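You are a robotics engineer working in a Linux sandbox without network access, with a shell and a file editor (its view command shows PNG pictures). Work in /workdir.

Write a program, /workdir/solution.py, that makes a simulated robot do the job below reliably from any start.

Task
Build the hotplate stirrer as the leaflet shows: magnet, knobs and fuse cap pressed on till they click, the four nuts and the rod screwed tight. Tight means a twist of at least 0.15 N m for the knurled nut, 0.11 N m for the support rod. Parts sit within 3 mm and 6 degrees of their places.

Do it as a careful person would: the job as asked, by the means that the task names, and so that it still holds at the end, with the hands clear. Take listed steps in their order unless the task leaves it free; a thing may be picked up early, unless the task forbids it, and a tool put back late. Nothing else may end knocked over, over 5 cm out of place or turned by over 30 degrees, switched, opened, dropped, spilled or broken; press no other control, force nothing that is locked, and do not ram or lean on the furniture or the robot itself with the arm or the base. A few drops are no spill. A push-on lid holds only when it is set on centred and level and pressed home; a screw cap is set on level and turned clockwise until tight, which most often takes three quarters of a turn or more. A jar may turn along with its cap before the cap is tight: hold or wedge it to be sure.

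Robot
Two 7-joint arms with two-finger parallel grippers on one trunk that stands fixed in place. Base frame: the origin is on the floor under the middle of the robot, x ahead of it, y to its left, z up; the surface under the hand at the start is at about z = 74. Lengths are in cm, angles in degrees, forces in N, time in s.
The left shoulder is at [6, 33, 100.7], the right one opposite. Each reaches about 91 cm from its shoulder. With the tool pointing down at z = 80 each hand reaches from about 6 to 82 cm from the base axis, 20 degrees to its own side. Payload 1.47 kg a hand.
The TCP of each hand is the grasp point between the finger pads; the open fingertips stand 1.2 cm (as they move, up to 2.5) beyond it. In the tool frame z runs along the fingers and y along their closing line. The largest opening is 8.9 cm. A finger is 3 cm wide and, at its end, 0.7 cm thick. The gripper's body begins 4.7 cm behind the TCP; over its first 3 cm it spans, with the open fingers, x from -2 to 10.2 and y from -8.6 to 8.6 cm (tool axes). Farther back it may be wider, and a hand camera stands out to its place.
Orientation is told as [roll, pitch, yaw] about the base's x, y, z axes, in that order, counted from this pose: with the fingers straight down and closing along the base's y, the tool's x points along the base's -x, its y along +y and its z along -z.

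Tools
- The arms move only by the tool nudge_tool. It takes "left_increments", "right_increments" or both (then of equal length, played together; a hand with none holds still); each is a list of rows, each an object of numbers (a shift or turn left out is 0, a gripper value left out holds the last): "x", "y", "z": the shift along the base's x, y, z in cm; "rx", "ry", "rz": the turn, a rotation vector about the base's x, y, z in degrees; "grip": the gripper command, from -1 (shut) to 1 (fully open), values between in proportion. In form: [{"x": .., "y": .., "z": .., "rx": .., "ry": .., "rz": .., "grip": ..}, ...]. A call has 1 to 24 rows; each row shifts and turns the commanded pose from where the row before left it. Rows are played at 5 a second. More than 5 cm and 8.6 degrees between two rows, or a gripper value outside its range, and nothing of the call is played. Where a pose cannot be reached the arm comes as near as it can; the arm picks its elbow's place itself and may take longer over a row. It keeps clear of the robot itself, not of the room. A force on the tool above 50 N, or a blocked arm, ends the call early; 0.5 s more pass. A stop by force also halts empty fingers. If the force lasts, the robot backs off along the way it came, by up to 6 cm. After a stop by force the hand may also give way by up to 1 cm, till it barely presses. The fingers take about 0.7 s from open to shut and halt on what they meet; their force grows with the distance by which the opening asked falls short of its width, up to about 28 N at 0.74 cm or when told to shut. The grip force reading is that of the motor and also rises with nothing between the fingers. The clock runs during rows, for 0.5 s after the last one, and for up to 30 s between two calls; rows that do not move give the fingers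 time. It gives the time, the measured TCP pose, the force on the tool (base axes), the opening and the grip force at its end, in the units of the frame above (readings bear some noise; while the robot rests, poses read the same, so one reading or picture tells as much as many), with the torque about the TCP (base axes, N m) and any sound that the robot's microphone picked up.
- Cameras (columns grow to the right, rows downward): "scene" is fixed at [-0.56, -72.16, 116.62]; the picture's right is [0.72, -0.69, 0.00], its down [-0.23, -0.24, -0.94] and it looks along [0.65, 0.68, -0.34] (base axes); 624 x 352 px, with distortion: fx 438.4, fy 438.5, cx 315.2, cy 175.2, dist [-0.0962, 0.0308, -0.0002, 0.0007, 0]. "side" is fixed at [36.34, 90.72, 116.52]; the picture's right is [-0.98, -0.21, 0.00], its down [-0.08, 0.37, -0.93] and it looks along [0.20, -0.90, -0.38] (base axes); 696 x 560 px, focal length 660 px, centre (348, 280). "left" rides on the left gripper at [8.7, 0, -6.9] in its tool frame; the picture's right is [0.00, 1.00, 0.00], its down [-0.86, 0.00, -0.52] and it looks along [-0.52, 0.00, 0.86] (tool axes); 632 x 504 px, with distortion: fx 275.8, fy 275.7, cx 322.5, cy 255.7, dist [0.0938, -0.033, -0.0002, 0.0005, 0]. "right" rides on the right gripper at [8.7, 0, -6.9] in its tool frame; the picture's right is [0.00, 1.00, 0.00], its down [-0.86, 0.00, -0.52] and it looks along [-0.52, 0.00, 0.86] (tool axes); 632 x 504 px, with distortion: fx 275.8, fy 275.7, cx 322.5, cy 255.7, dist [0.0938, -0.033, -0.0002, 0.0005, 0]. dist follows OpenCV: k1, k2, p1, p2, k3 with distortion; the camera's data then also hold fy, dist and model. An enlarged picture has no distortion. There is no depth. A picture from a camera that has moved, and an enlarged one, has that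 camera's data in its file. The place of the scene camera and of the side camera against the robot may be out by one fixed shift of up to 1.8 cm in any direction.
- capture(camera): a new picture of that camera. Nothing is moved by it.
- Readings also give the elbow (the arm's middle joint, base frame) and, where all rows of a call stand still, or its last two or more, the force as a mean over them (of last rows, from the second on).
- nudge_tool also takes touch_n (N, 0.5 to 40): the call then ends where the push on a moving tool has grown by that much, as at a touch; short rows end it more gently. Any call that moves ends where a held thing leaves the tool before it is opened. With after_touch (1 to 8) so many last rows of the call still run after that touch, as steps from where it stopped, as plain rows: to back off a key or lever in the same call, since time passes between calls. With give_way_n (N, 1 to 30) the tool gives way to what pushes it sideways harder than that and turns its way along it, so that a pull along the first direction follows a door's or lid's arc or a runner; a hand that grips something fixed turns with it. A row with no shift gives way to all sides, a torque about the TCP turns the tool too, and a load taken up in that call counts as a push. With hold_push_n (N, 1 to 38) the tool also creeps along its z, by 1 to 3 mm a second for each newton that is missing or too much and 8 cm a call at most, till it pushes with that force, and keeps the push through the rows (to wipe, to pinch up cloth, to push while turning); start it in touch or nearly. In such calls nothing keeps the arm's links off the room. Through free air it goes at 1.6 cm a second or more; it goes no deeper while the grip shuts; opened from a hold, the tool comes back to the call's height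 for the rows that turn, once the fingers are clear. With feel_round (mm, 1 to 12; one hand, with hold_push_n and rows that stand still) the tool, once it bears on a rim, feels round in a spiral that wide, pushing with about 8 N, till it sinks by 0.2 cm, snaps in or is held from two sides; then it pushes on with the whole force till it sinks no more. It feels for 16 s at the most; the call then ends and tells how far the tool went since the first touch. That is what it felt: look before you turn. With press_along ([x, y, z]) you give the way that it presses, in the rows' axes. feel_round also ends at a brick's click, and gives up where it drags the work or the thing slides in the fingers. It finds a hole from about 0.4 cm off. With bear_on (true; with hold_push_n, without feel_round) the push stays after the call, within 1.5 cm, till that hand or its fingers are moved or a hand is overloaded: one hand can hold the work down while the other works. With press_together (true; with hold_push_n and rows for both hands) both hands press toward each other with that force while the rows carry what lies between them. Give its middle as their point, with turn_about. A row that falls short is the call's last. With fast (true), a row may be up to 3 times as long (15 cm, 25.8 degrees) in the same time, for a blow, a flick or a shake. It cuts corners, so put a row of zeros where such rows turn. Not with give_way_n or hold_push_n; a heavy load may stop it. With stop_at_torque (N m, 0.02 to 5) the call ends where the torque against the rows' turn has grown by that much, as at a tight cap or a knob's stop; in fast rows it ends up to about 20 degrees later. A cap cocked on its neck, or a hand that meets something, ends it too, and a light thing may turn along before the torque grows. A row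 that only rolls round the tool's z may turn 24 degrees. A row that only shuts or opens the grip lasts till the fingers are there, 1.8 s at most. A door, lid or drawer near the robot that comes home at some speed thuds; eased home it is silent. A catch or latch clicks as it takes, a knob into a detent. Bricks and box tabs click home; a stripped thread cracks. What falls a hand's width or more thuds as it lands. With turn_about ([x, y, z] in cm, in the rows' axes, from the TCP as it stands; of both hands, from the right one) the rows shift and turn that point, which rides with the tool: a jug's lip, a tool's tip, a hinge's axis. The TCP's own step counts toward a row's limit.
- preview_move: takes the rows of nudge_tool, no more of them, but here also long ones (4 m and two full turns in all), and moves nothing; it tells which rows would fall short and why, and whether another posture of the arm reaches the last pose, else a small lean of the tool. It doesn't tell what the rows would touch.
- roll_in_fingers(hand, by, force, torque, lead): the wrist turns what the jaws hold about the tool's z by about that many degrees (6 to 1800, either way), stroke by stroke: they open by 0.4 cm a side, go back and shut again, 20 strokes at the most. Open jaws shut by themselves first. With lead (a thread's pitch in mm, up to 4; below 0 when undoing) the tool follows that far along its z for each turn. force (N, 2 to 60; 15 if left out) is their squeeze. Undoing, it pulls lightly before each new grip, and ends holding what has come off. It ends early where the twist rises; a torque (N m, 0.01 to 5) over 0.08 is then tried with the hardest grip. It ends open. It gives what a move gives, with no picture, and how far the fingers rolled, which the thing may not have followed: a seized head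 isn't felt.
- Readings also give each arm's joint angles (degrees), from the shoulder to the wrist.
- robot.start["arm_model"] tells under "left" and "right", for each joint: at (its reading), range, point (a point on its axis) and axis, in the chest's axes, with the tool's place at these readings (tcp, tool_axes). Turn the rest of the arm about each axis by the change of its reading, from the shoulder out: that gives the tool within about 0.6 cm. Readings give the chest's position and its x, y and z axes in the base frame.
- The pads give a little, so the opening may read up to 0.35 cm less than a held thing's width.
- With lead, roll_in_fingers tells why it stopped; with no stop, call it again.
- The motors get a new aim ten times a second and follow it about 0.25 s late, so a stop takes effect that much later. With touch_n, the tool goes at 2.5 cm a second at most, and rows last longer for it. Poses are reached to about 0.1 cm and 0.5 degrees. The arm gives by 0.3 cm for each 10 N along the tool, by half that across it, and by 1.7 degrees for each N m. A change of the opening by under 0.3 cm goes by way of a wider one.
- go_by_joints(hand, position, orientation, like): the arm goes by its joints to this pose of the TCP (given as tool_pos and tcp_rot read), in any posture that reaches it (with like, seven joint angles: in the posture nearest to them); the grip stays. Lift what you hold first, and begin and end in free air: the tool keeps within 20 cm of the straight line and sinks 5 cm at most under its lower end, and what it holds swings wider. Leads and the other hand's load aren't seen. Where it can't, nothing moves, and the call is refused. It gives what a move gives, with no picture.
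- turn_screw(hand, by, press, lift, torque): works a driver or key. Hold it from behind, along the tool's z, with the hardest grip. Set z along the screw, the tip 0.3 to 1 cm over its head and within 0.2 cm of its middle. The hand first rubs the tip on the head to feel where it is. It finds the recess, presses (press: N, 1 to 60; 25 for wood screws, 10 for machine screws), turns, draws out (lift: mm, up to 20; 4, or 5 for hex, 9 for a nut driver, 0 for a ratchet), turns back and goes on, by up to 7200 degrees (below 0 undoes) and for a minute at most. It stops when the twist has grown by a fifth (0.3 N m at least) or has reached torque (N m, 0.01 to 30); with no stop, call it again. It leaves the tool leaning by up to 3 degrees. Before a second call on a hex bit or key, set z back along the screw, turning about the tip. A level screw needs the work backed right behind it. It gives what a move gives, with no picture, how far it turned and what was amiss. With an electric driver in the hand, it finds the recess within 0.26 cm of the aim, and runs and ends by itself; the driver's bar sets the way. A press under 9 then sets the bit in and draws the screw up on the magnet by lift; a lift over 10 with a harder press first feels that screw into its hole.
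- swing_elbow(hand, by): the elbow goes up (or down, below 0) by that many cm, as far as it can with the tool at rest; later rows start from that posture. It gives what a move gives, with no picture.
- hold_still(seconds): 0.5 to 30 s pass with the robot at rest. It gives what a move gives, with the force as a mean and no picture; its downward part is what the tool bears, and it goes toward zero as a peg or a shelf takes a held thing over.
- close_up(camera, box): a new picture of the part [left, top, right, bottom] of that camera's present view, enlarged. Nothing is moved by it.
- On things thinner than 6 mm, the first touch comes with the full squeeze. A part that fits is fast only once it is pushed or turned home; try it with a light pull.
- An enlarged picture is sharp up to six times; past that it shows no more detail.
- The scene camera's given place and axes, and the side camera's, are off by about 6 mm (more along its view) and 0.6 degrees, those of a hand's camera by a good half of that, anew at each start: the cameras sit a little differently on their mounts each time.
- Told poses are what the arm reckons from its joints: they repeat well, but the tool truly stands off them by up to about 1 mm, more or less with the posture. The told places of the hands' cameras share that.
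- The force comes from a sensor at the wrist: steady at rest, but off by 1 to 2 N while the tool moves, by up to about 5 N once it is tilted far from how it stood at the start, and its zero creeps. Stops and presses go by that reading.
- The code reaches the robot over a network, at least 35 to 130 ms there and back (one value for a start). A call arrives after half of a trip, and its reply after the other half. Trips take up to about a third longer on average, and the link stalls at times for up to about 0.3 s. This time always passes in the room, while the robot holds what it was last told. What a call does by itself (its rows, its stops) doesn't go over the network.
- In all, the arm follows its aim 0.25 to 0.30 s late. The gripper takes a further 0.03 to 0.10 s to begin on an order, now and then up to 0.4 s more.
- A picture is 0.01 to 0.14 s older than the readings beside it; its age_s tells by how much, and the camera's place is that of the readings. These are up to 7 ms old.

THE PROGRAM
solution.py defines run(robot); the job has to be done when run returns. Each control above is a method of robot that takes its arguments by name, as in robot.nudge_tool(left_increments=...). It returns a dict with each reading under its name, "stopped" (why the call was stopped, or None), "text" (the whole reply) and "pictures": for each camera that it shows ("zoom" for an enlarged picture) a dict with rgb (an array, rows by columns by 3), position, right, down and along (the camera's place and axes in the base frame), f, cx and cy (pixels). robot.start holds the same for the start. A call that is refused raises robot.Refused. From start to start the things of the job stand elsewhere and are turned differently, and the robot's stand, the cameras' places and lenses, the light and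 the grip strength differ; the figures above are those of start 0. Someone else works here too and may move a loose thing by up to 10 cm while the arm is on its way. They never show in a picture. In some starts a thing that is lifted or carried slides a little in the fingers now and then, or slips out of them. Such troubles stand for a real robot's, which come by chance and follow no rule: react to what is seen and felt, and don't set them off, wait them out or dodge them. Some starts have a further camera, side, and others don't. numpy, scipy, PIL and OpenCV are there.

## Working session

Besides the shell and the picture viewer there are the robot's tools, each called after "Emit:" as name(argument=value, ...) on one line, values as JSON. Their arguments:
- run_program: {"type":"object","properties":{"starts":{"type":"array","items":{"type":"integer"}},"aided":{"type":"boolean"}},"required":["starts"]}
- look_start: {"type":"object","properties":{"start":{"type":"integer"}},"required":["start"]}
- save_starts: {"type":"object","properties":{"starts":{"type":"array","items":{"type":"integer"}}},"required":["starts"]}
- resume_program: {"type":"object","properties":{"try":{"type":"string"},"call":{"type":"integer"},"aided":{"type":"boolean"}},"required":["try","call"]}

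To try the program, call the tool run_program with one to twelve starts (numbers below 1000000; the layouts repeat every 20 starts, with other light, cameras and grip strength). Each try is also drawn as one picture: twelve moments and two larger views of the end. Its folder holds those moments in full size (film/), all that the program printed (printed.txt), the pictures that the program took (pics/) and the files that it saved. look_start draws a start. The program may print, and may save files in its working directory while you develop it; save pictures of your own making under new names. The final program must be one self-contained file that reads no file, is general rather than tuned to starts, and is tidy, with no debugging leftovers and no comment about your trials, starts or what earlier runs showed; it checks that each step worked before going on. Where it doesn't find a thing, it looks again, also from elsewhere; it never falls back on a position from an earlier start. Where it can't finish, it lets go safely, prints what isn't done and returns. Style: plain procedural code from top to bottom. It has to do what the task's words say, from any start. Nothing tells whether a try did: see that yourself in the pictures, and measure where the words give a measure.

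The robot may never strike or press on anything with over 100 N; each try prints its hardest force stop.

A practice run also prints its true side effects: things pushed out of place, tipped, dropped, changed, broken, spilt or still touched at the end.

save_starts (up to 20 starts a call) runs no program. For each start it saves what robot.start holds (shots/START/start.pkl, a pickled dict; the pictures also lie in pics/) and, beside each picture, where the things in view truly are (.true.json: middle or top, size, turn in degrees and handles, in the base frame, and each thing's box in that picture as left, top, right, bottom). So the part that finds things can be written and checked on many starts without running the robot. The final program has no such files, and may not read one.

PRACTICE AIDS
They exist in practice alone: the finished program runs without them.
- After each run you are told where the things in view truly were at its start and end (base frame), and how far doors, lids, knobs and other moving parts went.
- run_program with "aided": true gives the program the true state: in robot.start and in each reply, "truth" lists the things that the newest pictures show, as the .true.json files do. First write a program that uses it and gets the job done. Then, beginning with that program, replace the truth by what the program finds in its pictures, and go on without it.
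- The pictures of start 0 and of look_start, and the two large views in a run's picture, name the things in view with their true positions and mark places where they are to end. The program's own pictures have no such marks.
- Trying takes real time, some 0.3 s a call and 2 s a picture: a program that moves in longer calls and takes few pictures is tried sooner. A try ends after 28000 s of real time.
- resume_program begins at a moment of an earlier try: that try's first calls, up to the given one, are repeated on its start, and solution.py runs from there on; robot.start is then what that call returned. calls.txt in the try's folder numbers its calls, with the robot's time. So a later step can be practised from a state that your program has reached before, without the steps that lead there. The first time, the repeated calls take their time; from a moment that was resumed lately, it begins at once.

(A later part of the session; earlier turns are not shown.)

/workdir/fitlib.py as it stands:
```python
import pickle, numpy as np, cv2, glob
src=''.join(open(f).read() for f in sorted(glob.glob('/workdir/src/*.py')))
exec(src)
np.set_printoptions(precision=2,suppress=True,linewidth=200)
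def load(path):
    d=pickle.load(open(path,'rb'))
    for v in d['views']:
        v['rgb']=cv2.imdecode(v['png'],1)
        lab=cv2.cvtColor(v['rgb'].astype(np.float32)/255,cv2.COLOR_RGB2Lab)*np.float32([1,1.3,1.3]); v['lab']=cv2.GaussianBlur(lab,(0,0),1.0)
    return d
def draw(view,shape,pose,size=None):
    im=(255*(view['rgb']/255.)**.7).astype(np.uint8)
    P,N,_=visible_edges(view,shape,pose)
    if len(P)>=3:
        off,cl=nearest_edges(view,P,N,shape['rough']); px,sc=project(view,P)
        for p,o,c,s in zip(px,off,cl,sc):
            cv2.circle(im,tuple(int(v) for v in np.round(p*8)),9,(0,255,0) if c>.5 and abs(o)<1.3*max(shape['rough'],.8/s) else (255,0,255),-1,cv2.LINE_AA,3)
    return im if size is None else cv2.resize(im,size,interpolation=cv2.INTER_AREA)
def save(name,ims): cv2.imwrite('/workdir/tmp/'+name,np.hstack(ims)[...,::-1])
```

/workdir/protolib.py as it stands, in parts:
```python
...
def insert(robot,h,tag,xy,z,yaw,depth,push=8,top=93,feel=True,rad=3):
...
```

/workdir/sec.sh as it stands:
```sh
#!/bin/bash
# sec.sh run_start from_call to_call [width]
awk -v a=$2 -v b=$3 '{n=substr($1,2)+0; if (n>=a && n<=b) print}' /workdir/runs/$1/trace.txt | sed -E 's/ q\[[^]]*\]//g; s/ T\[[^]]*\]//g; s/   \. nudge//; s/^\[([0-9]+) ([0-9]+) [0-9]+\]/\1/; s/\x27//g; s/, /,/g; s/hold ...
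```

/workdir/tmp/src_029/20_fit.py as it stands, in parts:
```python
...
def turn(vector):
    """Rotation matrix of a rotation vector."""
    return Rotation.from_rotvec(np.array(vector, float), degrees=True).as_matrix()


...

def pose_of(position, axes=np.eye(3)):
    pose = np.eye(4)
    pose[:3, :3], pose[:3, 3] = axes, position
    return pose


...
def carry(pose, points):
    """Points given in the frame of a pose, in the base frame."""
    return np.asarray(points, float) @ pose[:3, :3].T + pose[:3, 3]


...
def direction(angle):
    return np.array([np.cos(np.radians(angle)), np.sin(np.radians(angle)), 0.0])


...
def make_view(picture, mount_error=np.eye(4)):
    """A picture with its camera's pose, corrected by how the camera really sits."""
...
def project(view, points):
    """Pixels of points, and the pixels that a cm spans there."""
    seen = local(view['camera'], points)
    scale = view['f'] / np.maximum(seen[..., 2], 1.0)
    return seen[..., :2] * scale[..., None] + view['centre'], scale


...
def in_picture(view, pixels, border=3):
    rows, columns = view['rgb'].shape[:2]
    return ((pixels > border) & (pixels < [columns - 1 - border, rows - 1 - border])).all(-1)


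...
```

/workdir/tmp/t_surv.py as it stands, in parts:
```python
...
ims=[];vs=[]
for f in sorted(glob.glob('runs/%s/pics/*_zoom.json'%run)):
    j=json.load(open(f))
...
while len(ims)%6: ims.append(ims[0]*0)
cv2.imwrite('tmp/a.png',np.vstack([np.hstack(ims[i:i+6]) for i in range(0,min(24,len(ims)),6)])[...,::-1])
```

```bash
cd /workdir; cat src/80_top.py; ./sec.sh 029_start1013 726 803 190
```

```text
# ---------------------------------------------------------------- the top plate, which is carried between both hands

SQUEEZE = 16
HOLD_HEIGHT = 1.35
CLEARANCE = 1.0
TOP_FOOT = 7.45


def side_hold(job, hand, stations, things):
    """The cost and the tool's pose, in the plate's frame, of the best way for the shut fingers to bear on their side."""
    side, points, options = SIDE[hand], hand_points(0), []
    for forward, outward, yaw in product((0, 10, 20, 30, 40, -10, -20), (0, 8, 16, 25, 35, 45), (0, 180)):
        axes = turn([0, -forward, 0]) @ turn([-side * outward, 0, 0]) @ turn([0, 0, yaw]) @ DOWN
        hold = pose_of([0, side * 6.8, HOLD_HEIGHT] - axes @ [0, -side * np.sign(axes[1, 1]) * 0.7, tip_reach(0)], axes)
        cost = abs(forward) / 20 + abs(outward - 8) / 30
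        options.append((cost + max(strain(job, hand, station @ hold, 175) for station in stations[1::2]), hold))
    for cost, hold in sorted(options, key=first):
        ends = [station @ shifted(hold, [0, side * CLEARANCE, -0.1]) for station in (stations[0], stations[-1])]
        tools = ends + [station @ hold for station in stations]
        if cost < 12 and all(spare_reach(job, hand, tool) > 1.5 and arm_room(job, hand, tool, points, things).min() > 0.25 for tool in tools):
            return cost, hold
    return np.inf, None


def plate_way(job, start, seat, things):
    """The stations on the plate's way past the rod to above its seat, and the hands' holds, that suit the arms best."""
    hover = shifted(seat, [0, 0, 3.0])
    raised = flat_pose(start[0, 3], start[1, 3], hover[2, 3] + 0.5, heading(start[:3, 0]))
    ways = []
    for share, aside in product((1.0, 0.7), (0.0, -2.0, -4.0)):
        corners = [start, raised, shifted(hover, [share * (start[0, 3] - seat[0, 3]), aside, 0.5]), shifted(hover, [0, aside, 0.5]), hover]
        stations = [start] + [pose for a, b in zip(corners, corners[1:]) for pose in between(a, b, 1.5)]
        costs, holds = zip(*[side_hold(job, hand, stations + [seat], things) for hand in SIDE])
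        ways.append((sum(costs) + 0.1 * abs(aside + 2), stations, dict(zip(SIDE, holds))))
    cost, stations, holds = min(ways, key=first)
    if np.isinf(cost):
        raise RuntimeError('the hands have no room at the top plate')
    return stations, holds


def play_both(job, rows, **options):
    """Plays up to 24 rows for each hand together. Tells whether they were stopped."""
    return bool(note(job, job['robot'].nudge_tool(**{hand + '_increments': rows[hand] for hand in SIDE}, **options))['stopped'])


def shift_both(job, plate, outward, up, count, **options):
    """Moves both hands apart and up, in the axes of a plate's pose."""
    steps = {hand: plate[:3, :3] @ [0, side * outward, up] / count for hand, side in SIDE.items()}
    return play_both(job, {hand: [dict(zip('xyz', map(float, steps[hand])))] * count for hand in SIDE}, **options)


def fingertips(job):
    return [carry(tool_of(job, hand), [0, 0, tip_reach(0)]) for hand in SIDE]


def between_hands(job):
    """A frame that goes with both hands: midway between them, with its y toward the left one."""
    left, right = fingertips(job)
    forward = sum(axis * np.sign(axis[0]) for axis in [tool_of(job, hand)[:3, 0] for hand in SIDE])
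    across, up = left - right, np.cross(forward, left - right)
    axes = np.column_stack([np.cross(across, up), across, up])
    return pose_of((left + right) / 2, axes / np.linalg.norm(axes, axis=0))


def carry_between(job, plate, hold, poses):
    """Moves the plate through some poses while the hands press on it. Tells whether it got to the last one."""
    for done in range(0, len(poses), 14):
        start, part = between_hands(job) @ hold, poses[done:done + 14]
        part = between(start, part[0], 2.0, 4.0) + part[1:]
        rows = rows_along([pose @ pose_of([0, 0, HOLD_HEIGHT]) for pose in [start] + part])
        middle = carry(start, [0, 0, HOLD_HEIGHT]) - tool_of(job, 'right')[:3, 3]
        stopped = play_both(job, dict(left=rows, right=rows), hold_push_n=SQUEEZE, press_together=True, turn_about=middle.tolist())
        plate['pose'] = between_hands(job) @ hold
        if gap(*fingertips(job)) < job['span'] - 1.2:
            let_fall(job, plate)
            raise RuntimeError('the top plate has left the hands')
        if stopped or np.linalg.norm(plate['pose'][:3, 3] - part[-1][:3, 3]) > 1.3:
            return False
    return True


def lower_plate(job, plate, seat):
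    """Measures the held plate and lowers it over the heater in shrinking circles, which find the fit and centre it."""
    views = [look(job, hand, subject=plate) for hand in SIDE]
    pose, support = fit(views, SHAPES['top'], plate['pose'], [0.5, 0.2, 0.3, 1, 3, 1], 0.5)
    if support > 0.5:
        plate['pose'] = pose
    hold = np.linalg.solve(between_hands(job), plate['pose'])
    above, level = shifted(seat, [0, 0, 1.3]), shifted(seat, [0, 0, max(1.3, plate['pose'][2, 3] - seat[2, 3])])
    carry_between(job, plate, hold, between(plate['pose'], level, 0.4, 1.5) + between(level, above, 0.5))
    rows = np.arange(70)
    radii, heights = np.interp(rows, [3, 10, 34, 68], [0, 0.35, 0.42, 0]), np.interp(rows, [0, 5, 24, 36], [1.1, 0.7, 0.3, -0.15])
    carry_between(job, plate, hold, [shifted(seat, radii[row] * direction(26 * row) + [0, 0, heights[row]]) for row in rows])


def part_hands(job):
    """Draws the hands apart till they are clear of the plate. At first that only unbends the arms."""
    for _ in range(5):
        if gap(*fingertips(job)) < job['span'] + 0.9:
            shift_both(job, between_hands(job), 0.6, 0, 3)


def carry_top(job, plate, seat):
    """Takes the top plate between the shut fingers of both hands, and sets it over the heater."""
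    start = min(like_poses('top', plate['pose']), key=lambda pose: abs(heading(pose[:3, 0])))
    for heater in things_of(job, 'heater'):
        if gap(start[:3, 3], seat[:3, 3]) > 15 and inspect(job, heater):
            seat = flat_pose(*heater['pose'][:2, 3], seat[2, 3], heading(heater['pose'][:3, 0]))
    seat = squared_up('top', start, seat)
    stations, holds = plate_way(job, start, seat, all_but(job, plate))
    take_turn(job, 'left')
    for hand, side in SIDE.items():
        job['hand'], ready = hand, start @ shifted(holds[hand], [0, side * CLEARANCE, 3.0])
        travel(job, hand, ready, 0)
        settle(job, hand, ready)
    job['span'] = 0
    try:
        if shift_both(job, start, 0, -3.0, 10, touch_n=4):
            raise RuntimeError('the fingers met something at the top plate')
        shift_both(job, start, 0.05 - CLEARANCE, 0, 5)
        job['span'] = gap(*fingertips(job))
        carry_between(job, plate, np.linalg.solve(between_hands(job), start), [start] * 4)
        hold = np.linalg.solve(between_hands(job), start)
        if carry_between(job, plate, hold, between(start, stations[1], 0.3) + stations[2:]):
            lower_plate(job, plate, seat)
        else:
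            passed = np.argmin([off_by(plate['pose'], station) for station in stations])
            carry_between(job, plate, hold, stations[passed:0:-1] + between(stations[1], start, 0.2))
    finally:
        part_hands(job)
        shift_both(job, start, 0, 6, 4)
        park(job, 'right')
        job['hand'] = 'left'


def nudge_top(job, plate, goal):
    """Pushes the top plate with shut fingers, on the side to which a pose's y points, till it has that pose."""
    faces = {hand: goal @ flat_pose(0, 0, 0, 90 - 90 * side) for hand, side in SIDE.items()}
    holds = {hand: side_hold(job, hand, [faces[hand]] * 2, all_but(job, plate)) for hand in SIDE}
    hand = min(SIDE, key=lambda hand: holds[hand][0] + 0.5 * (hand != job['hand']))
    if holds[hand][1] is not None:
        tool = faces[hand] @ holds[hand][1]
        beside = shifted(tool, CLEARANCE * goal[:3, 1])
        take_turn(job, hand)
        travel(job, hand, shifted(beside, [0, 0, 2.5]), 0)
        if not move_to(job, hand, beside, 0.4, touch_n=4):
            settle(job, hand, beside)
            move_to(job, hand, tool, 0.12, touch_n=6)
        move_to(job, hand, shifted(beside, [0, 0, 1.5]), 0.5)


def off_centre(job, plate):
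    """How far the top plate lies off the middle of the studs, with the housing measured in the same views as the plate."""
    housing, slack = things_of(job, 'housing')[0], [0.3, 0.3, 0.001, 0.001, 0.001, 1.5]
    level = flat_pose(*plate['pose'][:2, 3], TABLE + TOP_FOOT, heading(plate['pose'][:3, 0]))
    plate['pose'] = fit(job['views'], SHAPES['top'], level, slack, 0.2)[0]
    views = [dict(view, hidden_by=view['hidden_by'][:1] + [(SHAPES[thing['kind']], thing['pose']) for thing in all_but(job, housing)])
             for view in job['views']]
    pose, support = fit(views, SHAPES['housing'], housing['pose'], slack, 0.3)
    if support > 0.4:
        set_pose(job, housing, pose)
    return (plate['pose'][:3, 3] - carry(housing['pose'], [*np.mean(STUDS, 0), 0])) * [1, 1, 0]


def centre_top(job, plate):
    """The top plate has more play on the heater than its place allows, so it is nudged to the middle."""
    deeper, off = {}, off_centre(job, plate)
    for _ in range(4):
        if np.linalg.norm(off) < 0.17:
            return
        for goal in like_poses('top', plate['pose']):
            side, proud = round(heading(goal[:3, 1]) / 90) % 4, off @ goal[:3, 1]
            if proud > 0.1:
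                deeper[side] = deeper[side] + proud if side in deeper else 0
                nudge_top(job, plate, shifted(goal, -off - deeper[side] * goal[:3, 1]))
        if not inspect(job, plate):
            raise RuntimeError('the top plate is not seen')
        off = off_centre(job, plate)
    if np.linalg.norm(off) > 0.27:
        raise RuntimeError('the top plate stays off its middle')
726  1  r [57.59,2.45,84.88] [0.0,0.2,90.9] F[-0.47,0.27,-1.23] w3.55/0  
727  4  r [57.58,2.42,88.85] [0.0,0.2,90.9] F[-0.1,0.4,-1.3] w3.55/0  
728 seen_home #80 nut [57.5   2.45 82.9 ] yaw -70.0 tilt 0.2 support 0.99 moved [ 0.   -0.01  0.11] 
728 DONE nut
728 build_in (top,2.11,0,7.45,9.33,4)
729  22  r [56.8,-56.58,103.98] [0.2,-0.1,31.7] F[-0.3,0.7,-1.1] w3.55/0  
730  15  l [66.12,19.67,93.61] [-16.6,18.7,124.9] F[0.5,-0.1,-1.0] w2.72/0  
732  9  l [66.0,19.62,93.54] [9.0,23.7,-170.9] F[0.4,0.2,-0.6] w2.72/0  
733 inspect #81 top [73.55 18.1  77.32] yaw 4.2 tilt 0.0 support 1.00 moved [0.06 0.14 0.1 ] 
733 carry_top top
734  14  l [52.85,-2.91,100.64] [0.0,-0.1,162.5] F[-0.1,0.5,-0.8] w2.72/0  
736  9  l [52.83,-2.93,100.64] [0.0,0.0,102.6] F[0.0,0.7,-0.8] w2.72/0  
737 inspect #82 heater [53.09 -2.77 82.61] yaw 3.7 tilt 0.0 support 0.72 moved [ 0.25  0.1  -0.09] 
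737 plate_way left [0.   7.84 3.7 ] z[ 0.   -0.14 -0.99] x[ 1. -0.  0.] right [-1.17 -7.84  3.38] z[ 0.5   0.14 -0.86] x[ 0.87 -0.    0.5 ] cpu 1.6
738  12  l [72.91,26.89,100.68] [8.0,-0.1,-175.9] F[0.3,0.4,-0.6] w0.00/21  
739  9  l [72.87,27.0,82.79] [8.0,0.2,-175.4] F[-0.1,0.3,-0.8] w0.00/20  
740  1  l [72.89,26.91,82.91] [7.9,0.2,-175.9] F[0.0,0.4,-0.8] w0.00/21  
741  24  r [72.98,9.21,82.58] [-8.2,30.0,-176.0] F[-0.7,0.8,-1.0] w0.00/22  
742  1  r [73.02,9.18,82.62] [-8.3,30.1,-176.2] F[-0.52,0.88,-0.82] w0.00/22  
743  1  r [73.1,9.23,82.47] [-8.3,30.0,-176.1] F[-0.7,1.1,-1.3] w0.00/23  
744  1  r [73.01,9.19,82.65] [-7.7,30.2,-175.4] F[-0.5,1.1,-0.8] w0.00/22  
745  1  r [73.04,9.16,82.51] [-8.1,29.5,-175.6] F[-0.6,1.2,-0.8] w0.00/23  
746  10 {touch_n: 4} l [72.9,26.83,79.9] [7.9,0.2,-175.9] F[0.0,0.3,-0.9] w0.00/21 r [73.02,9.23,79.55] [-8.1,29.6,-175.6] F[-0.6,0.7,-0.9] w0.00/23  
747  5  l [72.91,26.36,79.92] [7.7,0.2,-175.7] F[-1.1,5.4,0.4] w0.00/20 r [73.15,9.7,79.48] [-7.7,29.9,-175.8] F[-0.9,-3.7,-0.9] w0.00/23  
748  4 {HP: 16,PT,ta: [0.4,8.4,-2.0]} l [72.99,26.4,79.94] [7.1,0.0,-175.1] F[-0.63,11.89,0.45] w0.00/20 r [73.52,9.82,79.5] [-6.8,29.6,-175.9] F[-1.32,-11.23,0.39] w0.00/22  
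749  14 {HP: 16,PT,ta: [0.0,8.3,-2.0]} l [71.59,20.65,88.55] [6.9,-0.1,-175.0] F[-0.6,15.1,-1.5] w0.00/21 r [71.97,4.09,87.9] [-6.8,29.5,-176.1] F[-0.5,-13.8,-3.1] w0.00/22  
750  14 {HP: 16,PT,ta: [0.1,8.3,-1.9]} l [64.29,3.45,88.63] [7.4,-0.1,-175.2] F[-0.5,16.3,-2.2] w0.00/20 r [64.29,-13.17,88.46] [-6.1,29.6,-176.2] F[-0.2,-15.1,-2.5] w0.00/23  
751  10 {HP: 16,PT,ta: [0.3,8.3,-2.1]} l [52.52,5.51,88.12] [6.9,-0.1,-174.0] F[-1.0,16.0,-1.4] w0.00/20 r [52.95,-11.12,87.68] [-7.6,29.3,-175.5] F[0.5,-15.1,-2.9] w0.00/22  
753 lower_plate #83 top [53.23 -2.68 85.39] yaw 5.6 tilt 2.2 support 0.75 moved [ 0.21  0.11 -0.11] 
754  5 {HP: 16,PT,ta: [0.3,8.4,-2.1]} l [52.55,5.5,86.54] [7.1,2.0,-175.8] F[-0.6,16.8,-1.5] w0.00/21 r [52.47,-11.11,86.22] [-6.7,31.7,-177.0] F[-0.4,-15.4,-2.4] w0.00/22  
755  14 {HP: 16,PT,ta: [0.6,8.4,-2.1]} l [52.73,5.25,85.85] [7.1,1.9,-176.0] F[-1.3,16.4,-0.7] w0.00/21 r [52.66,-11.35,85.42] [-6.7,31.6,-176.9] F[-1.0,-16.5,-2.0] w0.00/22  
756  14 {HP: 16,PT,ta: [0.6,8.4,-2.1]} l [52.78,5.24,85.42] [7.2,1.6,-176.2] F[-4.4,15.2,-0.6] w0.00/20 r [52.66,-11.36,84.98] [-6.6,31.5,-176.8] F[-4.5,-18.2,-0.8] w0.00/22  
757  14 {HP: 16,PT,ta: [0.6,8.4,-2.1]} l [52.74,5.25,85.26] [7.3,1.6,-176.4] F[-8.7,16.1,2.5] w0.00/21 r [52.65,-11.35,84.92] [-6.4,31.6,-176.8] F[-7.8,-18.4,1.6] w0.00/22  
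758  14 {HP: 16,PT,ta: [0.6,8.4,-2.1]} l [52.72,5.58,85.23] [7.2,1.9,-176.6] F[-11.1,18.3,4.8] w0.00/21 r [52.7,-11.03,84.77] [-7.0,31.9,-177.1] F[-4.7,-16.1,1.1] w0.00/23  
759  14 {HP: 16,PT,ta: [0.6,8.4,-2.1]} l [52.74,5.53,85.2] [7.5,1.8,-176.8] F[-8.8,18.6,5.4] w0.00/20 r [52.63,-11.08,84.8] [-6.9,31.9,-177.5] F[-1.9,-13.5,0.1] w0.00/22  
760  3  l [52.75,5.52,85.19] [7.9,1.9,-177.0] F[-2.5,8.7,0.5] w0.00/21 r [52.57,-11.12,84.8] [-7.2,32.0,-177.3] F[-0.6,-6.0,-1.6] w0.00/22  
761  3  l [52.7,5.61,85.2] [8.3,2.1,-177.2] F[-0.1,0.7,-0.5] w0.00/21 r [52.54,-11.22,85.0] [-7.7,32.2,-177.0] F[-0.5,0.9,-0.8] w0.00/23  
762  3  l [52.69,6.23,85.25] [8.4,2.2,-177.2] F[-0.3,0.3,-0.8] w0.00/21 r [52.58,-11.78,84.93] [-7.8,32.2,-177.0] F[-0.3,1.0,-0.8] w0.00/23  
763  4  l [52.7,6.22,91.23] [8.4,2.2,-177.2] F[-0.1,0.4,-0.4] w0.00/21 r [52.55,-11.79,90.92] [-7.8,32.1,-177.0] F[-0.4,0.9,-1.0] w0.00/23  
764  17  r [56.69,-56.66,104.05] [0.2,-0.2,133.6] F[-0.6,0.8,-1.3] w0.00/22  
765  8  l [52.79,-2.9,100.58] [0.1,0.3,132.5] F[0.1,0.4,-0.7] w0.00/21  
767  5  l [46.81,1.75,98.94] [-4.9,24.4,131.6] F[0.1,-0.3,-0.9] w0.00/21  
768 inspect #84 top [53.16 -2.65 82.55] yaw 3.3 tilt 0.0 support 0.99 moved [ 0.32  0.22 -0.05] 
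768 off_centre #85 top [53.16 -2.66 82.6 ] yaw 3.3 tilt 0.0 support 1.00 moved [ 0.   -0.01 -0.  ] 
768 off_centre #86 housing [55.13 -2.65 78.65] yaw -176.3 tilt 0.0 support 0.72 moved [0.18 0.08 0.  ] 
768 off_centre [0.14 0.12 0.  ] cpu 0.3
768 nudge_top top
769  9  l [52.46,6.08,87.66] [8.3,0.3,-176.8] F[-0.3,0.7,-0.4] w0.00/20  
770  7 {touch_n: 4} l [52.6,6.08,85.14] [8.0,-0.4,-176.7] F[0.2,0.8,-0.7] w0.00/21  
771  1  l [52.47,5.96,85.14] [7.8,0.1,-176.8] F[0.0,0.6,-0.5] w0.00/21  
772  1  l [52.54,5.97,85.16] [7.9,0.0,-176.8] F[-0.1,0.7,-0.7] w0.00/20  
773  1  l [52.51,6.11,85.14] [8.3,0.2,-176.8] F[0.1,1.0,-1.1] w0.00/21  
774  9 {touch_n: 6} l [52.57,5.36,85.15] [8.0,0.1,-176.5] F[0.0,1.8,-0.6] w0.00/21 STOP 9 (left hand): the force on the tool changed by as much as was asked; the c 
775  4  l [52.57,6.07,86.61] [8.0,0.1,-176.5] F[-0.3,0.5,-0.9] w0.00/21  
775 nudge_top top
776  16  l [61.74,-2.31,87.67] [8.0,-0.3,93.1] F[0.4,1.3,-0.4] w0.00/21  
777  7 {touch_n: 4} l [61.93,-2.3,85.16] [7.9,0.1,93.2] F[0.2,0.9,-0.6] w0.00/21  
778  1  l [61.81,-2.24,85.12] [7.9,0.1,93.2] F[-0.1,1.2,-0.9] w0.00/21  
779  1  l [61.83,-2.28,85.13] [8.0,-0.4,93.2] F[0.4,0.7,-0.9] w0.00/21  
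780  9 {touch_n: 6} l [61.07,-2.4,85.21] [7.9,0.0,93.6] F[3.6,0.9,-1.6] w0.00/21  
781  4  l [61.62,-2.29,86.56] [8.1,0.0,93.0] F[0.4,1.1,-0.9] w0.00/21  
782  8  l [53.1,-2.66,100.7] [0.1,0.2,43.1] F[0.6,0.6,-1.1] w0.00/21  
784  13  l [53.3,-2.61,100.51] [0.3,0.0,132.8] F[0.5,1.0,-0.8] w0.00/21  
785 inspect #87 top [52.92 -2.93 82.59] yaw 3.8 tilt 0.0 support 1.00 moved [-0.24 -0.27 -0.01] 
785 off_centre #88 top [52.92 -2.93 82.6 ] yaw 3.8 tilt 0.0 support 1.00 moved [ 0. -0. -0.] 
785 off_centre #89 housing [55.1  -2.63 78.65] yaw -176.2 tilt 0.0 support 0.78 moved [-0.03  0.02 -0.  ] 
785 off_centre [-0.08 -0.16  0.  ] cpu 0.3
785 nudge_top top
786  8  l [53.57,-11.57,87.63] [-8.5,-0.1,-176.1] F[1.0,0.7,-1.1] w0.00/20  
787  7 {touch_n: 4} l [53.6,-11.65,85.23] [-8.0,0.1,-176.2] F[0.7,0.5,-0.6] w0.00/21  
788  1  l [53.56,-11.56,85.16] [-7.9,0.1,-176.2] F[0.6,0.8,-0.6] w0.00/21  
789  9 {touch_n: 6} l [53.51,-10.89,85.17] [-7.6,0.1,-176.3] F[0.5,-0.1,-1.0] w0.00/20 STOP 9 (left hand): the force on the tool changed by as much as was asked; the c 
790  4  l [53.56,-11.6,86.62] [-8.1,0.0,-176.3] F[0.7,0.6,-0.9] w0.00/21  
791  7  l [52.94,-2.9,100.58] [-0.1,0.0,-137.4] F[0.4,1.2,-0.9] w0.00/21  
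793  14  l [53.0,-2.94,100.6] [-0.1,-0.3,132.6] F[0.1,0.7,-0.7] w0.00/21  
794 inspect #90 top [52.89 -2.57 82.59] yaw 3.8 tilt 0.0 support 0.90 moved [-0.03  0.36 -0.01] 
794 off_centre #91 top [52.89 -2.57 82.6 ] yaw 3.8 tilt 0.0 support 0.91 moved [ 0. -0. -0.] 
794 off_centre #92 housing [55.09 -2.66 78.65] yaw -176.2 tilt 0.0 support 0.69 moved [-0.02 -0.02 -0.  ] 
794 off_centre [-0.09  0.22  0.  ] cpu 0.3
794 nudge_top top
795  8  l [52.4,5.86,87.6] [8.1,0.1,-176.3] F[0.1,0.8,-0.9] w0.00/21  
796  7 {touch_n: 4} l [52.41,5.73,85.2] [8.1,0.2,-176.4] F[0.3,0.9,-0.5] w0.00/21  
797  1  l [52.43,5.82,85.16] [7.9,-0.3,-176.1] F[0.6,0.7,-0.4] w0.00/21  
798  9 {touch_n: 6} l [52.46,5.25,85.19] [7.9,-0.2,-176.1] F[0.0,1.7,-0.5] w0.00/21 STOP 9 (left hand): the force on the tool changed by as much as was asked; the c 
799  4  l [52.44,5.83,86.62] [7.8,0.3,-176.2] F[0.0,0.9,-0.6] w0.00/21  
800  8  l [52.83,-2.64,100.58] [0.3,-0.3,132.9] F[0.7,0.7,-0.8] w0.00/21  
802  5  l [46.8,2.07,98.93] [-4.8,24.7,131.5] F[0.1,0.0,-1.1] w0.00/21  
803 inspect #93 top [52.9  -2.9  82.56] yaw 3.8 tilt 0.0 support 0.77 moved [ 0.   -0.33 -0.04] 
803 off_centre #94 top [52.91 -2.91 82.6 ] yaw 3.9 tilt 0.0 support 0.91 moved [ 0.01 -0.01 -0.  ] 
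803 off_centre #95 housing [55.08 -2.64 78.65] yaw -176.4 tilt 0.0 support 0.69 moved [-0.01  0.01 -0.  ] 
803 off_centre [-0.06 -0.14  0.  ] cpu 0.3
803 DONE top
803 build_in (rod,11.31,5,5.8,7.1,4)
```

```bash
cd /workdir; cat > tmp/t_rodtime.py <<'E'
import sys,json; sys.path.insert(0,'/workdir')
from fitlib import *
from PIL import Image
run='029_start1013'
up=pose_of([59.35,13.0,74.7]); le=pose_of([59.35,13.0,74.9],turn(9.7*direction(88)))
ims=[]
for f in sorted(glob.glob('runs/%s/pics/*_zoom.json'%run)):
    n=int(f.split('/')[-1][:3])
    if not 700<n<860: continue
    j=json.load(open(f)); j['rgb']=np.array(Image.open(f[:-4]+'png').convert('RGB')); v=make_view(j)
    P=carry(up,[[0,0,z] for z in range(2,22)]); Q=carry(le,[[0,0,z] for z in range(2,22)])
    k=in_picture(v,project(v,P)[0],3).sum()
    print(n,k,np.round(j['position']))
    if k>2:
        im=v['rgb'].copy()
        for p in project(v,P)[0]: cv2.circle(im,tuple(map(int,p)),2,(0,255,0),-1)
        for p in project(v,Q)[0]: cv2.circle(im,tuple(map(int,p)),2,(255,0,255),-1)
        cv2.putText(im,str(n),(5,40),0,1.2,(255,0,0),2)
        ims.append(cv2.resize(im,(400,320)))
while len(ims)%4: ims.append(ims[0]*0)
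cv2.imwrite('tmp/a.png',np.vstack([np.hstack(ims[i:i+4]) for i in range(0,len(ims),4)])[...,::-1])
E
python3 tmp/t_rodtime.py | tr '\n' ';'; grep -n close_up runs/029_start1013/calls.txt | awk '$1+0>700' | head -30 | tr '\n' ';'
```

```text
707 0 [55. 11. 94.];708 12 [55. 11. 94.];782 0 [58. -6. 96.];785 0 [ 68.  14. 103.];787 0 [ 71.  22. 103.];789 1 [ 61.  -6. 107.];791 8 [ 55. -11. 107.];807 12 [61.  7. 95.];808 4 [ 57. -12.  98.];821 11 [ 59.  -9. 107.];823 8 [ 50.  -2. 109.];839 8 [ 47.  -9. 107.];841 12 [ 59.  -9. 107.];848 0 [ 59.   3. 107.];850 11 [ 59.  -9. 107.];857 11 [ 59.  -9. 107.];859 9 [ 50.  -2. 109.];728:728 1296.7 s close_up;731:731 1305.7 s close_up;733:733 1308.3 s close_up;735:735 1312.6 s close_up;737:737 1315.2 s close_up;752:752 1349.1 s close_up;753:753 1349.2 s close_up;766:766 1379.6 s close_up;768:768 1381.3 s close_up;783:783 1407.2 s close_up;785:785 1410.6 s close_up;792:792 1423.5 s close_up;794:794 1427.1 s close_up;801:801 1440.0 s close_up;803:803 1441.7 s close_up;805:805 1445.3 s close_up;807:807 1448.0 s close_up;809:809 1452.0 s close_up;811:811 1454.5 s close_up;813:813 1456.2 s close_up;817:817 1467.8 s close_up;819:819 1470.3 s close_up;821:821 1472.1 s close_up;824:824 1479.8 s close_up;826:826 1482.4 s close_up;828:828 1485.6 s close_up;833:833 1495.5 s close_up;835:835 1499.2 s close_up;837:837 1504.3 s close_up;840:840 1510.9 s close_up;
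```

View /workdir/tmp/a.png

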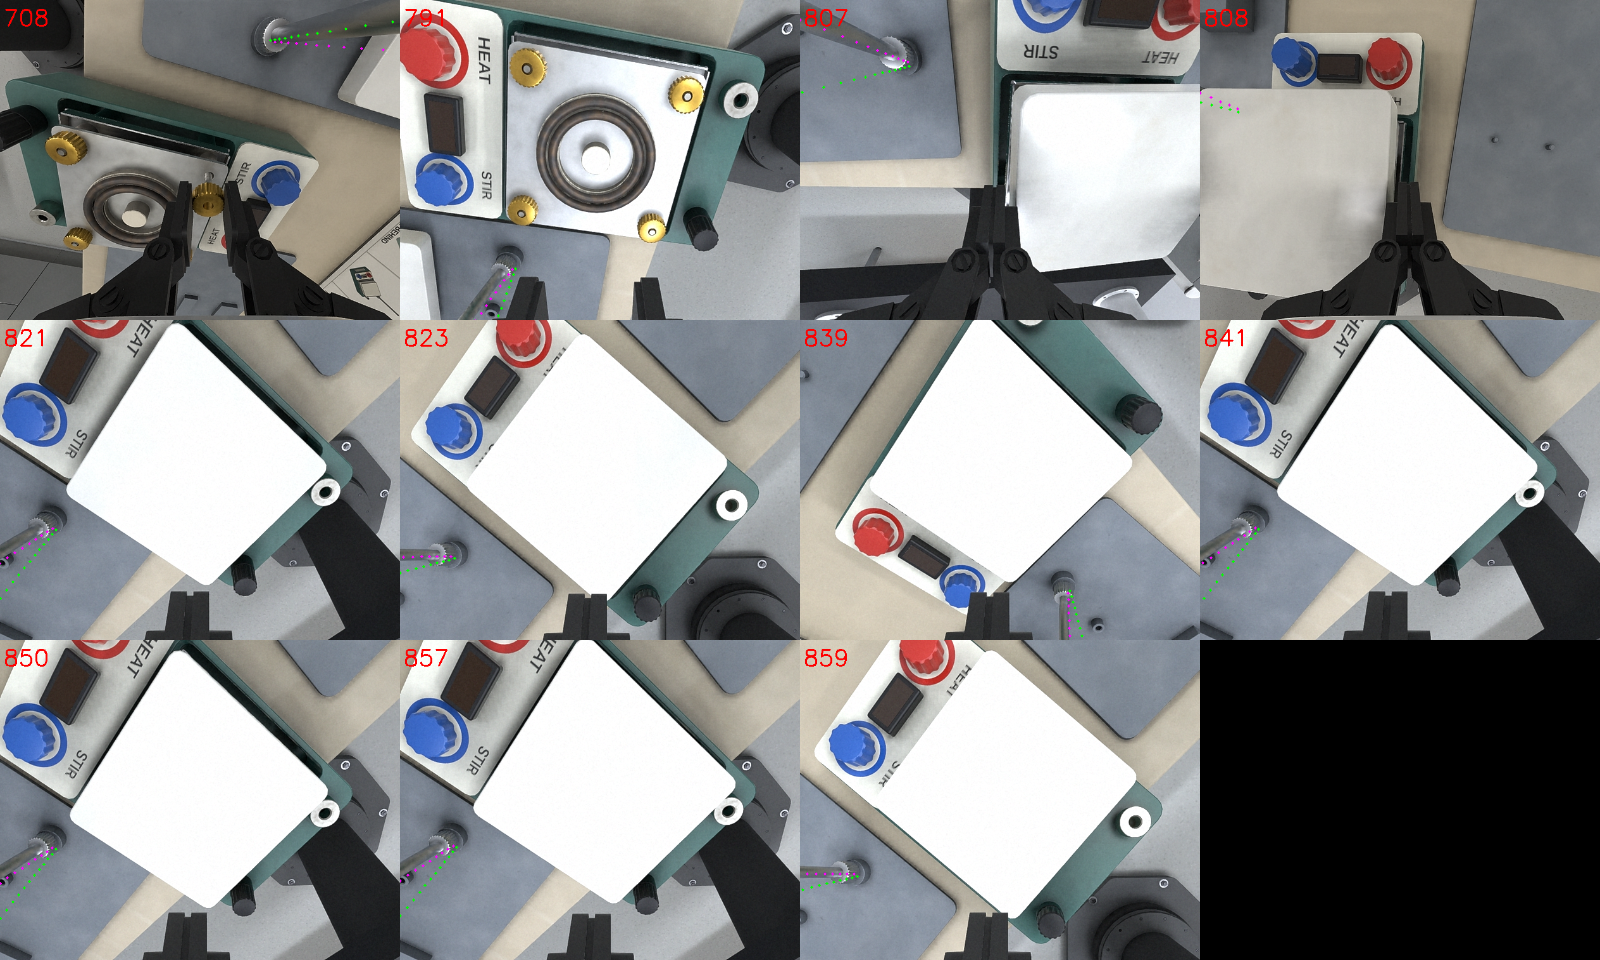

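```bash
cd /workdir; cat src/85_screw.py; ./sec.sh 029_start1013 652 728 150
```

```text
# ---------------------------------------------------------------- screwing

# For what is screwed: the z in the housing at which its thread begins, the pitch, and the twist that counts as tight.
THREADS = {'nut': (8.95, 0.1, 0.15), 'rod': (6.6, 0.125, 0.11)}
LAST_TURN = 30


def free_windings(job, hand, point, width, things):
    """The two ends of the widest sweep that a hand pointing down at a point has room for, in clockwise order."""
    runs, points = [[]], hand_points(width)
    for wound in range(15, 340, 9):
        if arm_room(job, hand, pointing_down(job, hand, point, wound), points, things).min() > 0:
            runs[-1].append(wound)
        else:
            runs.append([])
    sweep = max(runs, key=len)
    if len(sweep) < 7:
        raise RuntimeError('there is no room to turn the hand')
    return (sweep[-1], sweep[0])[::SIDE[hand]]


def roll_by(job, hand, angle, sink=0.0, **options):
    """Turns a hand that points down clockwise by an angle, while it sinks. Tells whether it was stopped."""
    count = max(1, int(np.ceil(abs(angle) / 24)))
    return play(job, hand, [dict(rz=-angle / count, z=-sink / count)] * count, **options)


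def shut_on(job, hand, kind):
    play(job, hand, [grip_row(0)])
    if abs(width_of(job, hand) - GRIPS[kind][0][4]) > 0.3:
        raise RuntimeError(f'the fingers missed the {kind}')


def loosen(job, hand, kind):
    play(job, hand, [grip_row(GRIPS[kind][0][4] + LOOSE)])


def screw_down(job, seat):
    """Turns the held thing down its thread, stroke by stroke, till it is stiff. The fingers end loose round it."""
    hand, held = job['hand'], job['held']
    kind, foot, tool = held['thing']['kind'], held['thing']['pose'][:3, 3], tool_of(job, hand)
    pitch, depth, top = THREADS[kind][1], max(0, foot[2] - seat[2, 3]), np.r_[foot[:2], tool[2, 3]]
    start, end = free_windings(job, hand, top - [0, 0, depth - 0.1], held['width'] + LOOSE, all_but(job, held['thing']))
    if kind == 'rod':
        # The rod must not be let go before its thread has caught.
        angles = np.arange(0, max(9, SIDE[hand] * (wound_now(job, hand) - end)), 8)
        poses = [pose_of(foot, turn([0, 0, -angle])) @ shifted(tool, -foot - [0, 0, pitch * angle / 360]) for angle in angles]
        play(job, hand, rows_along(poses), stop_at_torque=0.06)
    job['held'], turned, stiff = None, 0, 0
    while True:
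        loosen(job, hand, kind)
        if SIDE[hand] * (wound_now(job, hand) - end) < LAST_TURN + 20:
            roll_by(job, hand, SIDE[hand] * (wound_now(job, hand) - start))
        wound = wound_now(job, hand)
        goal = pointing_down(job, hand, top - [0, 0, min(depth, pitch * turned / 360)], wound)
        if off_by(tool_of(job, hand), goal) > 0.25:
            move_to(job, hand, goal)
        if stiff == (2 if pitch * turned / 360 > 0.75 * depth - 0.1 else 4) or turned > 3200:
            return
        shut_on(job, hand, kind)
        sweep = SIDE[hand] * (wound - end)
        stopped = roll_by(job, hand, sweep, pitch * sweep / 360, stop_at_torque=0.06)
        stroke = SIDE[hand] * (wound - wound_now(job, hand))
        stiff = stiff + 1 if stopped and stroke < 10 else int(stopped)
        turned += max(20, stroke)


def tighten_nut(job):
    """Twists the nut with the hardest grip till the wrist feels more than the twist that counts as tight."""
    hand = job['hand']
    tool, beyond = tool_of(job, hand), 0.055
    for _ in range(10):
        shut_on(job, hand, 'nut')
        stopped = play(job, hand, [dict(rz=-2.0)] * 20, stop_at_torque=THREADS['nut'][2] + beyond)
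        play(job, hand, [dict(rz=-1.5)] * 5)
        loaded = twist_felt(job)
        loosen(job, hand, 'nut')
        # A nut that is down on the plate goes on bearing a twist; a jolt can stop the hand at one that is not.
        twist = abs(loaded - twist_felt(job))
        if twist > (0.08 if stopped else THREADS['nut'][2] + 0.025):
            return
        beyond *= 0.7 if twist > 0.08 else 1
        move_to(job, hand, tool)
    raise RuntimeError('the nut does not get tight')


def helping_pose(job, hand, rod):
    """The pose with which a hand best leans in to take the rod by its middle."""
    points, best = hand_points(3.0), (np.inf, None)
    things = all_but(job, rod) + [dict(kind='hand', pose=tool_of(job, OTHER[hand]))]
    for way, lean, height in product(range(0, 360, 10), (50, 60, 70), (8.5, 10, 11.5)):
        place = carry(rod['pose'], [0, 0, height])
        tools = [pose_of(place, turn([0, 0, way - angle]) @ turn([0, -lean, 0]) @ DOWN) for angle in (0, LAST_TURN)]
        tools += [tools[0] @ pose_of([0, 0, -back]) for back in (5, 12)]
        spare, wound = np.array([(spare_reach(job, hand, tool), winding(job, hand, tool)) for tool in tools]).T
        aside = abs(wrapped(way - LAST_TURN / 2 + 30 * SIDE[hand] - heading(place - job['shoulder'][hand])))
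        failures = sum(other == hand and off_by(tools[0], pose) < 5 for other, pose in job['failed'])
        cost = aside / 30 + abs(lean - 60) / 40 + 0.3 * max(0, 6 - spare.min()) + 2 * failures
        if cost < best[0] and spare.min() > 1.5 and np.abs(wound - 180).max() < 160 and np.ptp(wound) < 90:
            room = min(arm_room(job, hand, tool, points, things).min() for tool in tools)
            best = min(best, (cost + 2 * (2 - room) if room > 0.3 else np.inf, tools[0]), key=first)
    if best[1] is None:
        raise RuntimeError('there is no room for a second hand at the rod')
    return best[1]


def twist_felt(job):
    """The twist about the vertical that both wrists feel together."""
    return sum(job['read'][hand + '_torque'][2] for hand in SIDE)


def tighten_rod(job, rod):
    """One hand slips on the smooth rod before it is tight, so the other takes it lower down and both twist it."""
    upper, lower = job['hand'], OTHER[job['hand']]
    roll_by(job, upper, SIDE[upper] * (wound_now(job, upper) - 180) - LAST_TURN / 2)
    move_to(job, upper, pointing_down(job, upper, carry(rod['pose'], [0, 0, 20.6]), wound_now(job, upper)))
    tool = helping_pose(job, lower, rod)
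    job['trying'] = (lower, tool)
    try:
        travel(job, lower, tool @ pose_of([0, 0, -12]), 3.0)
        move_to(job, lower, tool @ pose_of([0, 0, -5]))
        if move_to(job, lower, tool, 0.5, touch_n=5) or off_by(tool_of(job, lower), tool) > 1:
            raise RuntimeError('the second hand did not get to the rod')
        twists = []
        while len(twists) < 2 or (len(twists) < 6 and max(twists) < THREADS['rod'][2] + 0.015):
            for hand in SIDE:
                shut_on(job, hand, 'rod')
            play_both(job, {hand: [dict(rz=-LAST_TURN / 20)] * 20 for hand in SIDE})
            loaded = twist_felt(job)
            play_both(job, {hand: [grip_row(2.5)] for hand in SIDE})
            twists.append(loaded - twist_felt(job))
            play_both(job, {hand: [dict(rz=LAST_TURN / 4)] * 4 for hand in SIDE})
        # The fingers creep once the hands rest, so the twist that is read is about half of that during the stroke.
        if max(*twists, 2 * np.mean(twists)) < THREADS['rod'][2]:
            raise RuntimeError('the rod does not get tight')
    finally:
        loosen(job, lower, 'rod')
        move_to(job, lower, within_reach(job, lower, tool_of(job, lower) @ pose_of([0, 0, -12])))
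        park(job, lower)
652  1  r [71.8,-24.98,77.35] [-0.3,0.3,-104.1] F[-0.4,0.42,-1.07] w2.12/28  
652 lift
653  5 {touch_n: 9} r [71.83,-24.94,79.34] [-0.3,0.4,-104.1] F[-0.3,0.3,-1.5] w2.12/28  
653 put_in (nut,-2.89,-5.0,8.3,9.33,4)
654  16  r [57.41,2.48,87.14] [0.3,-0.2,-70.6] F[-0.6,0.4,-1.4] w2.12/28  
655 check_hold #78 nut [57.48  2.32 84.95] yaw -70.6 tilt 0.4 support 0.93 moved [ 0.06 -0.15  0.02] 
656 track_housing #79 housing [54.95 -2.73 78.65] yaw -176.1 tilt 0.0 support 0.84 moved [ 0.02  0.02 -0.  ] 
656    other [54.95 -2.73 78.65] yaw -176.1 tilt 0.0 support 0.85
657  1  r [57.55,2.59,87.28] [-0.2,-0.2,-70.7] F[-0.2,0.6,-1.3] w2.12/28  
658  1  r [57.46,2.63,87.25] [-0.2,-0.2,-70.6] F[-0.4,0.5,-1.2] w2.12/28  
659  2 {touch_n: 4} r [57.43,2.58,86.49] [0.2,0.4,-70.6] F[-0.5,0.5,-1.3] w2.12/28  
660  1  r [57.46,2.57,86.5] [-0.2,-0.1,-70.7] F[-0.6,0.0,-1.3] w2.12/28  
661  10 {touch_n: 2.5} r [57.5,2.58,85.87] [-0.3,-0.1,-70.6] F[-0.6,0.2,-1.5] w2.04/28 STOP 9 (right hand): the force on the tool changed by as much a
662  5 {HP: 4,feel_round: 3} r [57.52,2.61,85.54] [0.2,0.3,-70.0] F[0.19,-0.28,2.1] w2.04/28 STOP 5 (right hand): it sank and bears again,or is held f
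662 screw_down
662 free_windings (159,339) cpu 0.1
663  1  r [57.52,2.61,85.54] [0.2,0.2,-70.0] F[-0.48,0.15,-0.91] w2.87/0  
664  1  r [57.52,2.61,85.54] [0.1,0.2,-70.1] F[-0.46,0.21,-0.98] w2.04/28  
665  10 {stop_at_torque: 0.06} r [57.68,2.54,85.55] [0.1,0.4,-149.1] F[-0.3,0.5,-1.0] w2.04/28 STOP 5 (right hand): the torque grew by the amount aske
666  1  r [57.68,2.54,85.55] [0.1,0.4,-149.1] F[-0.53,0.21,-1.09] w2.87/0  
667  1  r [57.69,2.54,85.55] [0.1,0.4,-149.1] F[-0.55,0.24,-1.05] w2.04/28  
668  7 {stop_at_torque: 0.06} r [57.58,2.39,85.53] [0.3,0.9,71.6] F[-0.4,-0.5,-1.1] w2.04/28 STOP 7 (right hand): the torque grew by the amount asked;
669  1  r [57.58,2.39,85.53] [0.3,0.9,71.6] F[-0.63,-0.01,-1.08] w2.87/0  
670  7  r [57.58,2.4,85.56] [0.2,0.9,-124.1] F[-0.2,0.8,-0.7] w2.87/0  
671  1  r [57.54,2.45,85.43] [0.2,-0.1,-124.2] F[-0.6,0.4,-1.1] w2.87/0  
672  1  r [57.55,2.46,85.43] [0.2,-0.1,-124.2] F[-0.39,0.28,-1.07] w2.19/28  
673  8 {stop_at_torque: 0.06} r [57.62,2.53,85.44] [0.3,-0.2,55.3] F[-0.5,0.0,1.6] w2.16/28  
674  1  r [57.6,2.51,85.39] [0.3,-0.1,55.6] F[-0.27,0.22,-0.6] w2.87/0  
675  8  r [57.61,2.47,85.35] [0.3,0.0,-124.6] F[-0.6,0.2,-1.0] w2.87/0  
676  1  r [57.58,2.51,85.36] [0.2,0.0,-124.6] F[-1.1,0.19,-0.89] w2.16/28  
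677  8 {stop_at_torque: 0.06} r [57.59,2.49,85.34] [0.1,0.0,55.2] F[-0.9,-0.2,1.9] w2.16/28  
678  1  r [57.59,2.47,85.24] [0.2,0.0,55.2] F[-0.5,0.27,-0.21] w2.87/0  
679  8  r [57.56,2.48,85.29] [0.1,0.1,-124.3] F[-0.6,0.4,-0.5] w2.87/0  
680  1  r [57.57,2.48,85.32] [0.1,0.1,-124.4] F[-0.02,0.19,-0.98] w2.16/28  
681  8 {stop_at_torque: 0.06} r [57.61,2.5,85.31] [0.2,-0.2,55.4] F[-0.6,0.5,1.7] w2.16/28  
682  1  r [57.56,2.45,85.18] [0.2,0.0,55.5] F[-0.35,0.28,-0.56] w2.87/0  
683  8  r [57.57,2.49,85.17] [0.3,-0.1,-124.3] F[-0.6,0.3,-1.2] w2.87/0  
684  1  r [57.57,2.5,85.19] [0.3,-0.1,-124.5] F[-0.72,0.44,-0.71] w2.16/28  
685  8 {stop_at_torque: 0.06} r [57.6,2.5,85.18] [0.2,-0.2,55.4] F[-1.1,0.3,1.7] w2.16/28  
686  1  r [57.6,2.47,85.13] [0.2,-0.2,55.3] F[-0.47,0.3,-0.47] w2.87/0  
687  8  r [57.59,2.38,85.04] [0.1,0.0,-124.4] F[-0.7,-0.3,-1.4] w2.87/0  
688  1  r [57.57,2.57,85.34] [0.2,0.0,-124.5] F[-0.4,0.3,-1.2] w2.87/0  
689  1  r [57.61,2.55,85.35] [0.2,0.0,-124.5] F[0.13,-0.01,-1.02] w2.16/28  
690  8 {stop_at_torque: 0.06} r [57.62,2.52,85.34] [0.2,0.0,-136.0] F[-0.1,0.1,-1.1] w2.16/28 STOP 2 (right hand): the torque grew by the amount asked
691  1  r [57.61,2.52,85.34] [0.2,0.0,-136.0] F[-0.38,0.15,-1.13] w2.87/0  
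692  1  r [57.62,2.52,85.34] [0.2,0.0,-136.0] F[-0.41,0.14,-1.08] w2.16/28  
693  8 {stop_at_torque: 0.06} r [57.56,2.45,85.32] [0.2,0.1,55.3] F[-2.9,-2.9,1.5] w2.16/28  
694  1  r [57.56,2.45,85.32] [0.2,0.2,54.9] F[-0.25,0.31,-1.04] w2.87/0  
695  8  r [57.61,2.5,85.29] [0.0,0.1,-123.6] F[-0.3,0.7,-0.9] w2.87/0  
696  1  r [57.58,2.5,85.26] [0.0,0.0,-123.7] F[-0.38,0.57,-1.06] w2.16/28  
697  8 {stop_at_torque: 0.06} r [57.59,2.49,85.24] [0.1,0.0,55.2] F[-0.8,1.2,1.0] w2.16/27  
698  1  r [57.6,2.47,85.12] [0.1,0.0,55.2] F[-0.37,0.3,-0.48] w2.84/0  
699  8  r [57.62,2.48,85.13] [0.4,0.1,-124.4] F[-0.5,0.2,-0.8] w2.84/0  
700  1  r [57.59,2.52,85.15] [0.4,0.2,-124.5] F[-0.24,0.36,-1.12] w2.16/28  
701  8 {stop_at_torque: 0.06} r [57.64,2.52,85.14] [0.2,0.2,55.4] F[-0.3,-1.6,-1.2] w2.04/28  
702  1  r [57.62,2.53,85.15] [0.2,0.1,55.5] F[-0.3,0.15,-1.22] w2.87/0  
703  8  r [57.6,2.58,85.05] [0.4,0.2,-124.1] F[-0.6,0.2,-1.2] w2.87/0  
704  1  r [57.6,2.54,85.1] [0.3,0.2,-124.3] F[-0.51,0.75,-1.2] w2.04/28  
705  8 {stop_at_torque: 0.06} r [57.59,2.44,85.07] [0.3,0.2,55.0] F[-2.9,-3.5,1.3] w2.04/28  
706  1  r [57.59,2.45,85.07] [0.3,0.2,54.9] F[-0.3,0.21,-1.07] w2.87/0  
707  8  r [57.61,2.56,85.04] [0.3,-0.1,-123.8] F[-0.4,0.5,-1.0] w2.87/0  
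708  1  r [57.61,2.51,85.03] [0.3,-0.1,-123.9] F[-0.99,0.27,-0.95] w2.04/28  
709  8 {stop_at_torque: 0.06} r [57.57,2.46,85.03] [0.3,0.0,54.9] F[-3.4,-2.9,1.2] w2.04/28  
710  1  r [57.57,2.47,85.04] [0.2,0.1,54.7] F[-0.46,0.28,-1.1] w2.87/0  
711  8  r [57.61,2.51,84.95] [0.4,0.1,-123.8] F[-0.5,0.6,-1.0] w2.87/0  
712  1  r [57.6,2.51,84.96] [0.3,0.1,-123.9] F[-0.75,0.45,-0.94] w2.04/28  
713  8 {stop_at_torque: 0.06} r [57.57,2.44,84.97] [0.2,0.2,55.2] F[-3.2,-2.7,2.1] w2.04/28  
714  1  r [57.57,2.44,84.96] [0.2,0.2,55.0] F[-0.6,0.4,-1.14] w2.87/0  
715  8  r [57.6,2.55,84.84] [0.0,0.2,-123.6] F[-0.4,0.4,-0.9] w2.87/0  
716  1  r [57.64,2.54,84.88] [0.0,0.2,-123.7] F[-0.62,0.31,-1.08] w2.04/28  
717  8 {stop_at_torque: 0.06} r [57.6,2.45,84.89] [0.1,0.2,108.0] F[-0.3,0.7,-1.3] w2.04/28 STOP 7 (right hand): the torque grew by the amount asked; 
718  1  r [57.6,2.45,84.89] [0.1,0.2,108.0] F[-0.47,0.36,-1.26] w2.84/0  
719  1  r [57.6,2.45,84.89] [0.1,0.2,108.0] F[-0.56,0.38,-1.14] w2.04/28  
720  3 {stop_at_torque: 0.06} r [57.6,2.45,84.89] [0.0,0.2,107.5] F[-0.5,0.7,-1.0] w2.04/28 STOP 2 (right hand): the torque grew by the amount asked; 
721  1  r [57.6,2.45,84.89] [0.0,0.2,107.5] F[-0.48,0.38,-1.08] w2.87/0  
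721 tighten_nut
722  1  r [57.6,2.45,84.89] [0.1,0.2,107.5] F[-0.46,0.33,-1.04] w2.04/28  
723  20 {stop_at_torque: 0.205} r [57.59,2.45,84.89] [0.0,0.2,98.1] F[-1.2,0.2,-0.4] w2.04/28 STOP 6 (right hand): the torque grew by the amount asked
724  5  r [57.59,2.45,84.89] [0.0,0.2,91.5] F[-0.6,-0.1,-1.0] w2.04/29  
725  1  r [57.58,2.45,84.88] [0.0,0.2,90.9] F[-0.42,0.31,-1.18] w2.87/0  
725 let_go
726  1  r [57.59,2.45,84.88] [0.0,0.2,90.9] F[-0.47,0.27,-1.23] w3.55/0  
727  4  r [57.58,2.42,88.85] [0.0,0.2,90.9] F[-0.1,0.4,-1.3] w3.55/0  
728 seen_home #80 nut [57.5   2.45 82.9 ] yaw -70.0 tilt 0.2 support 0.99 moved [ 0.   -0.01  0.11] 
728 DONE nut
728 build_in (top,2.11,0,7.45,9.33,4)
```

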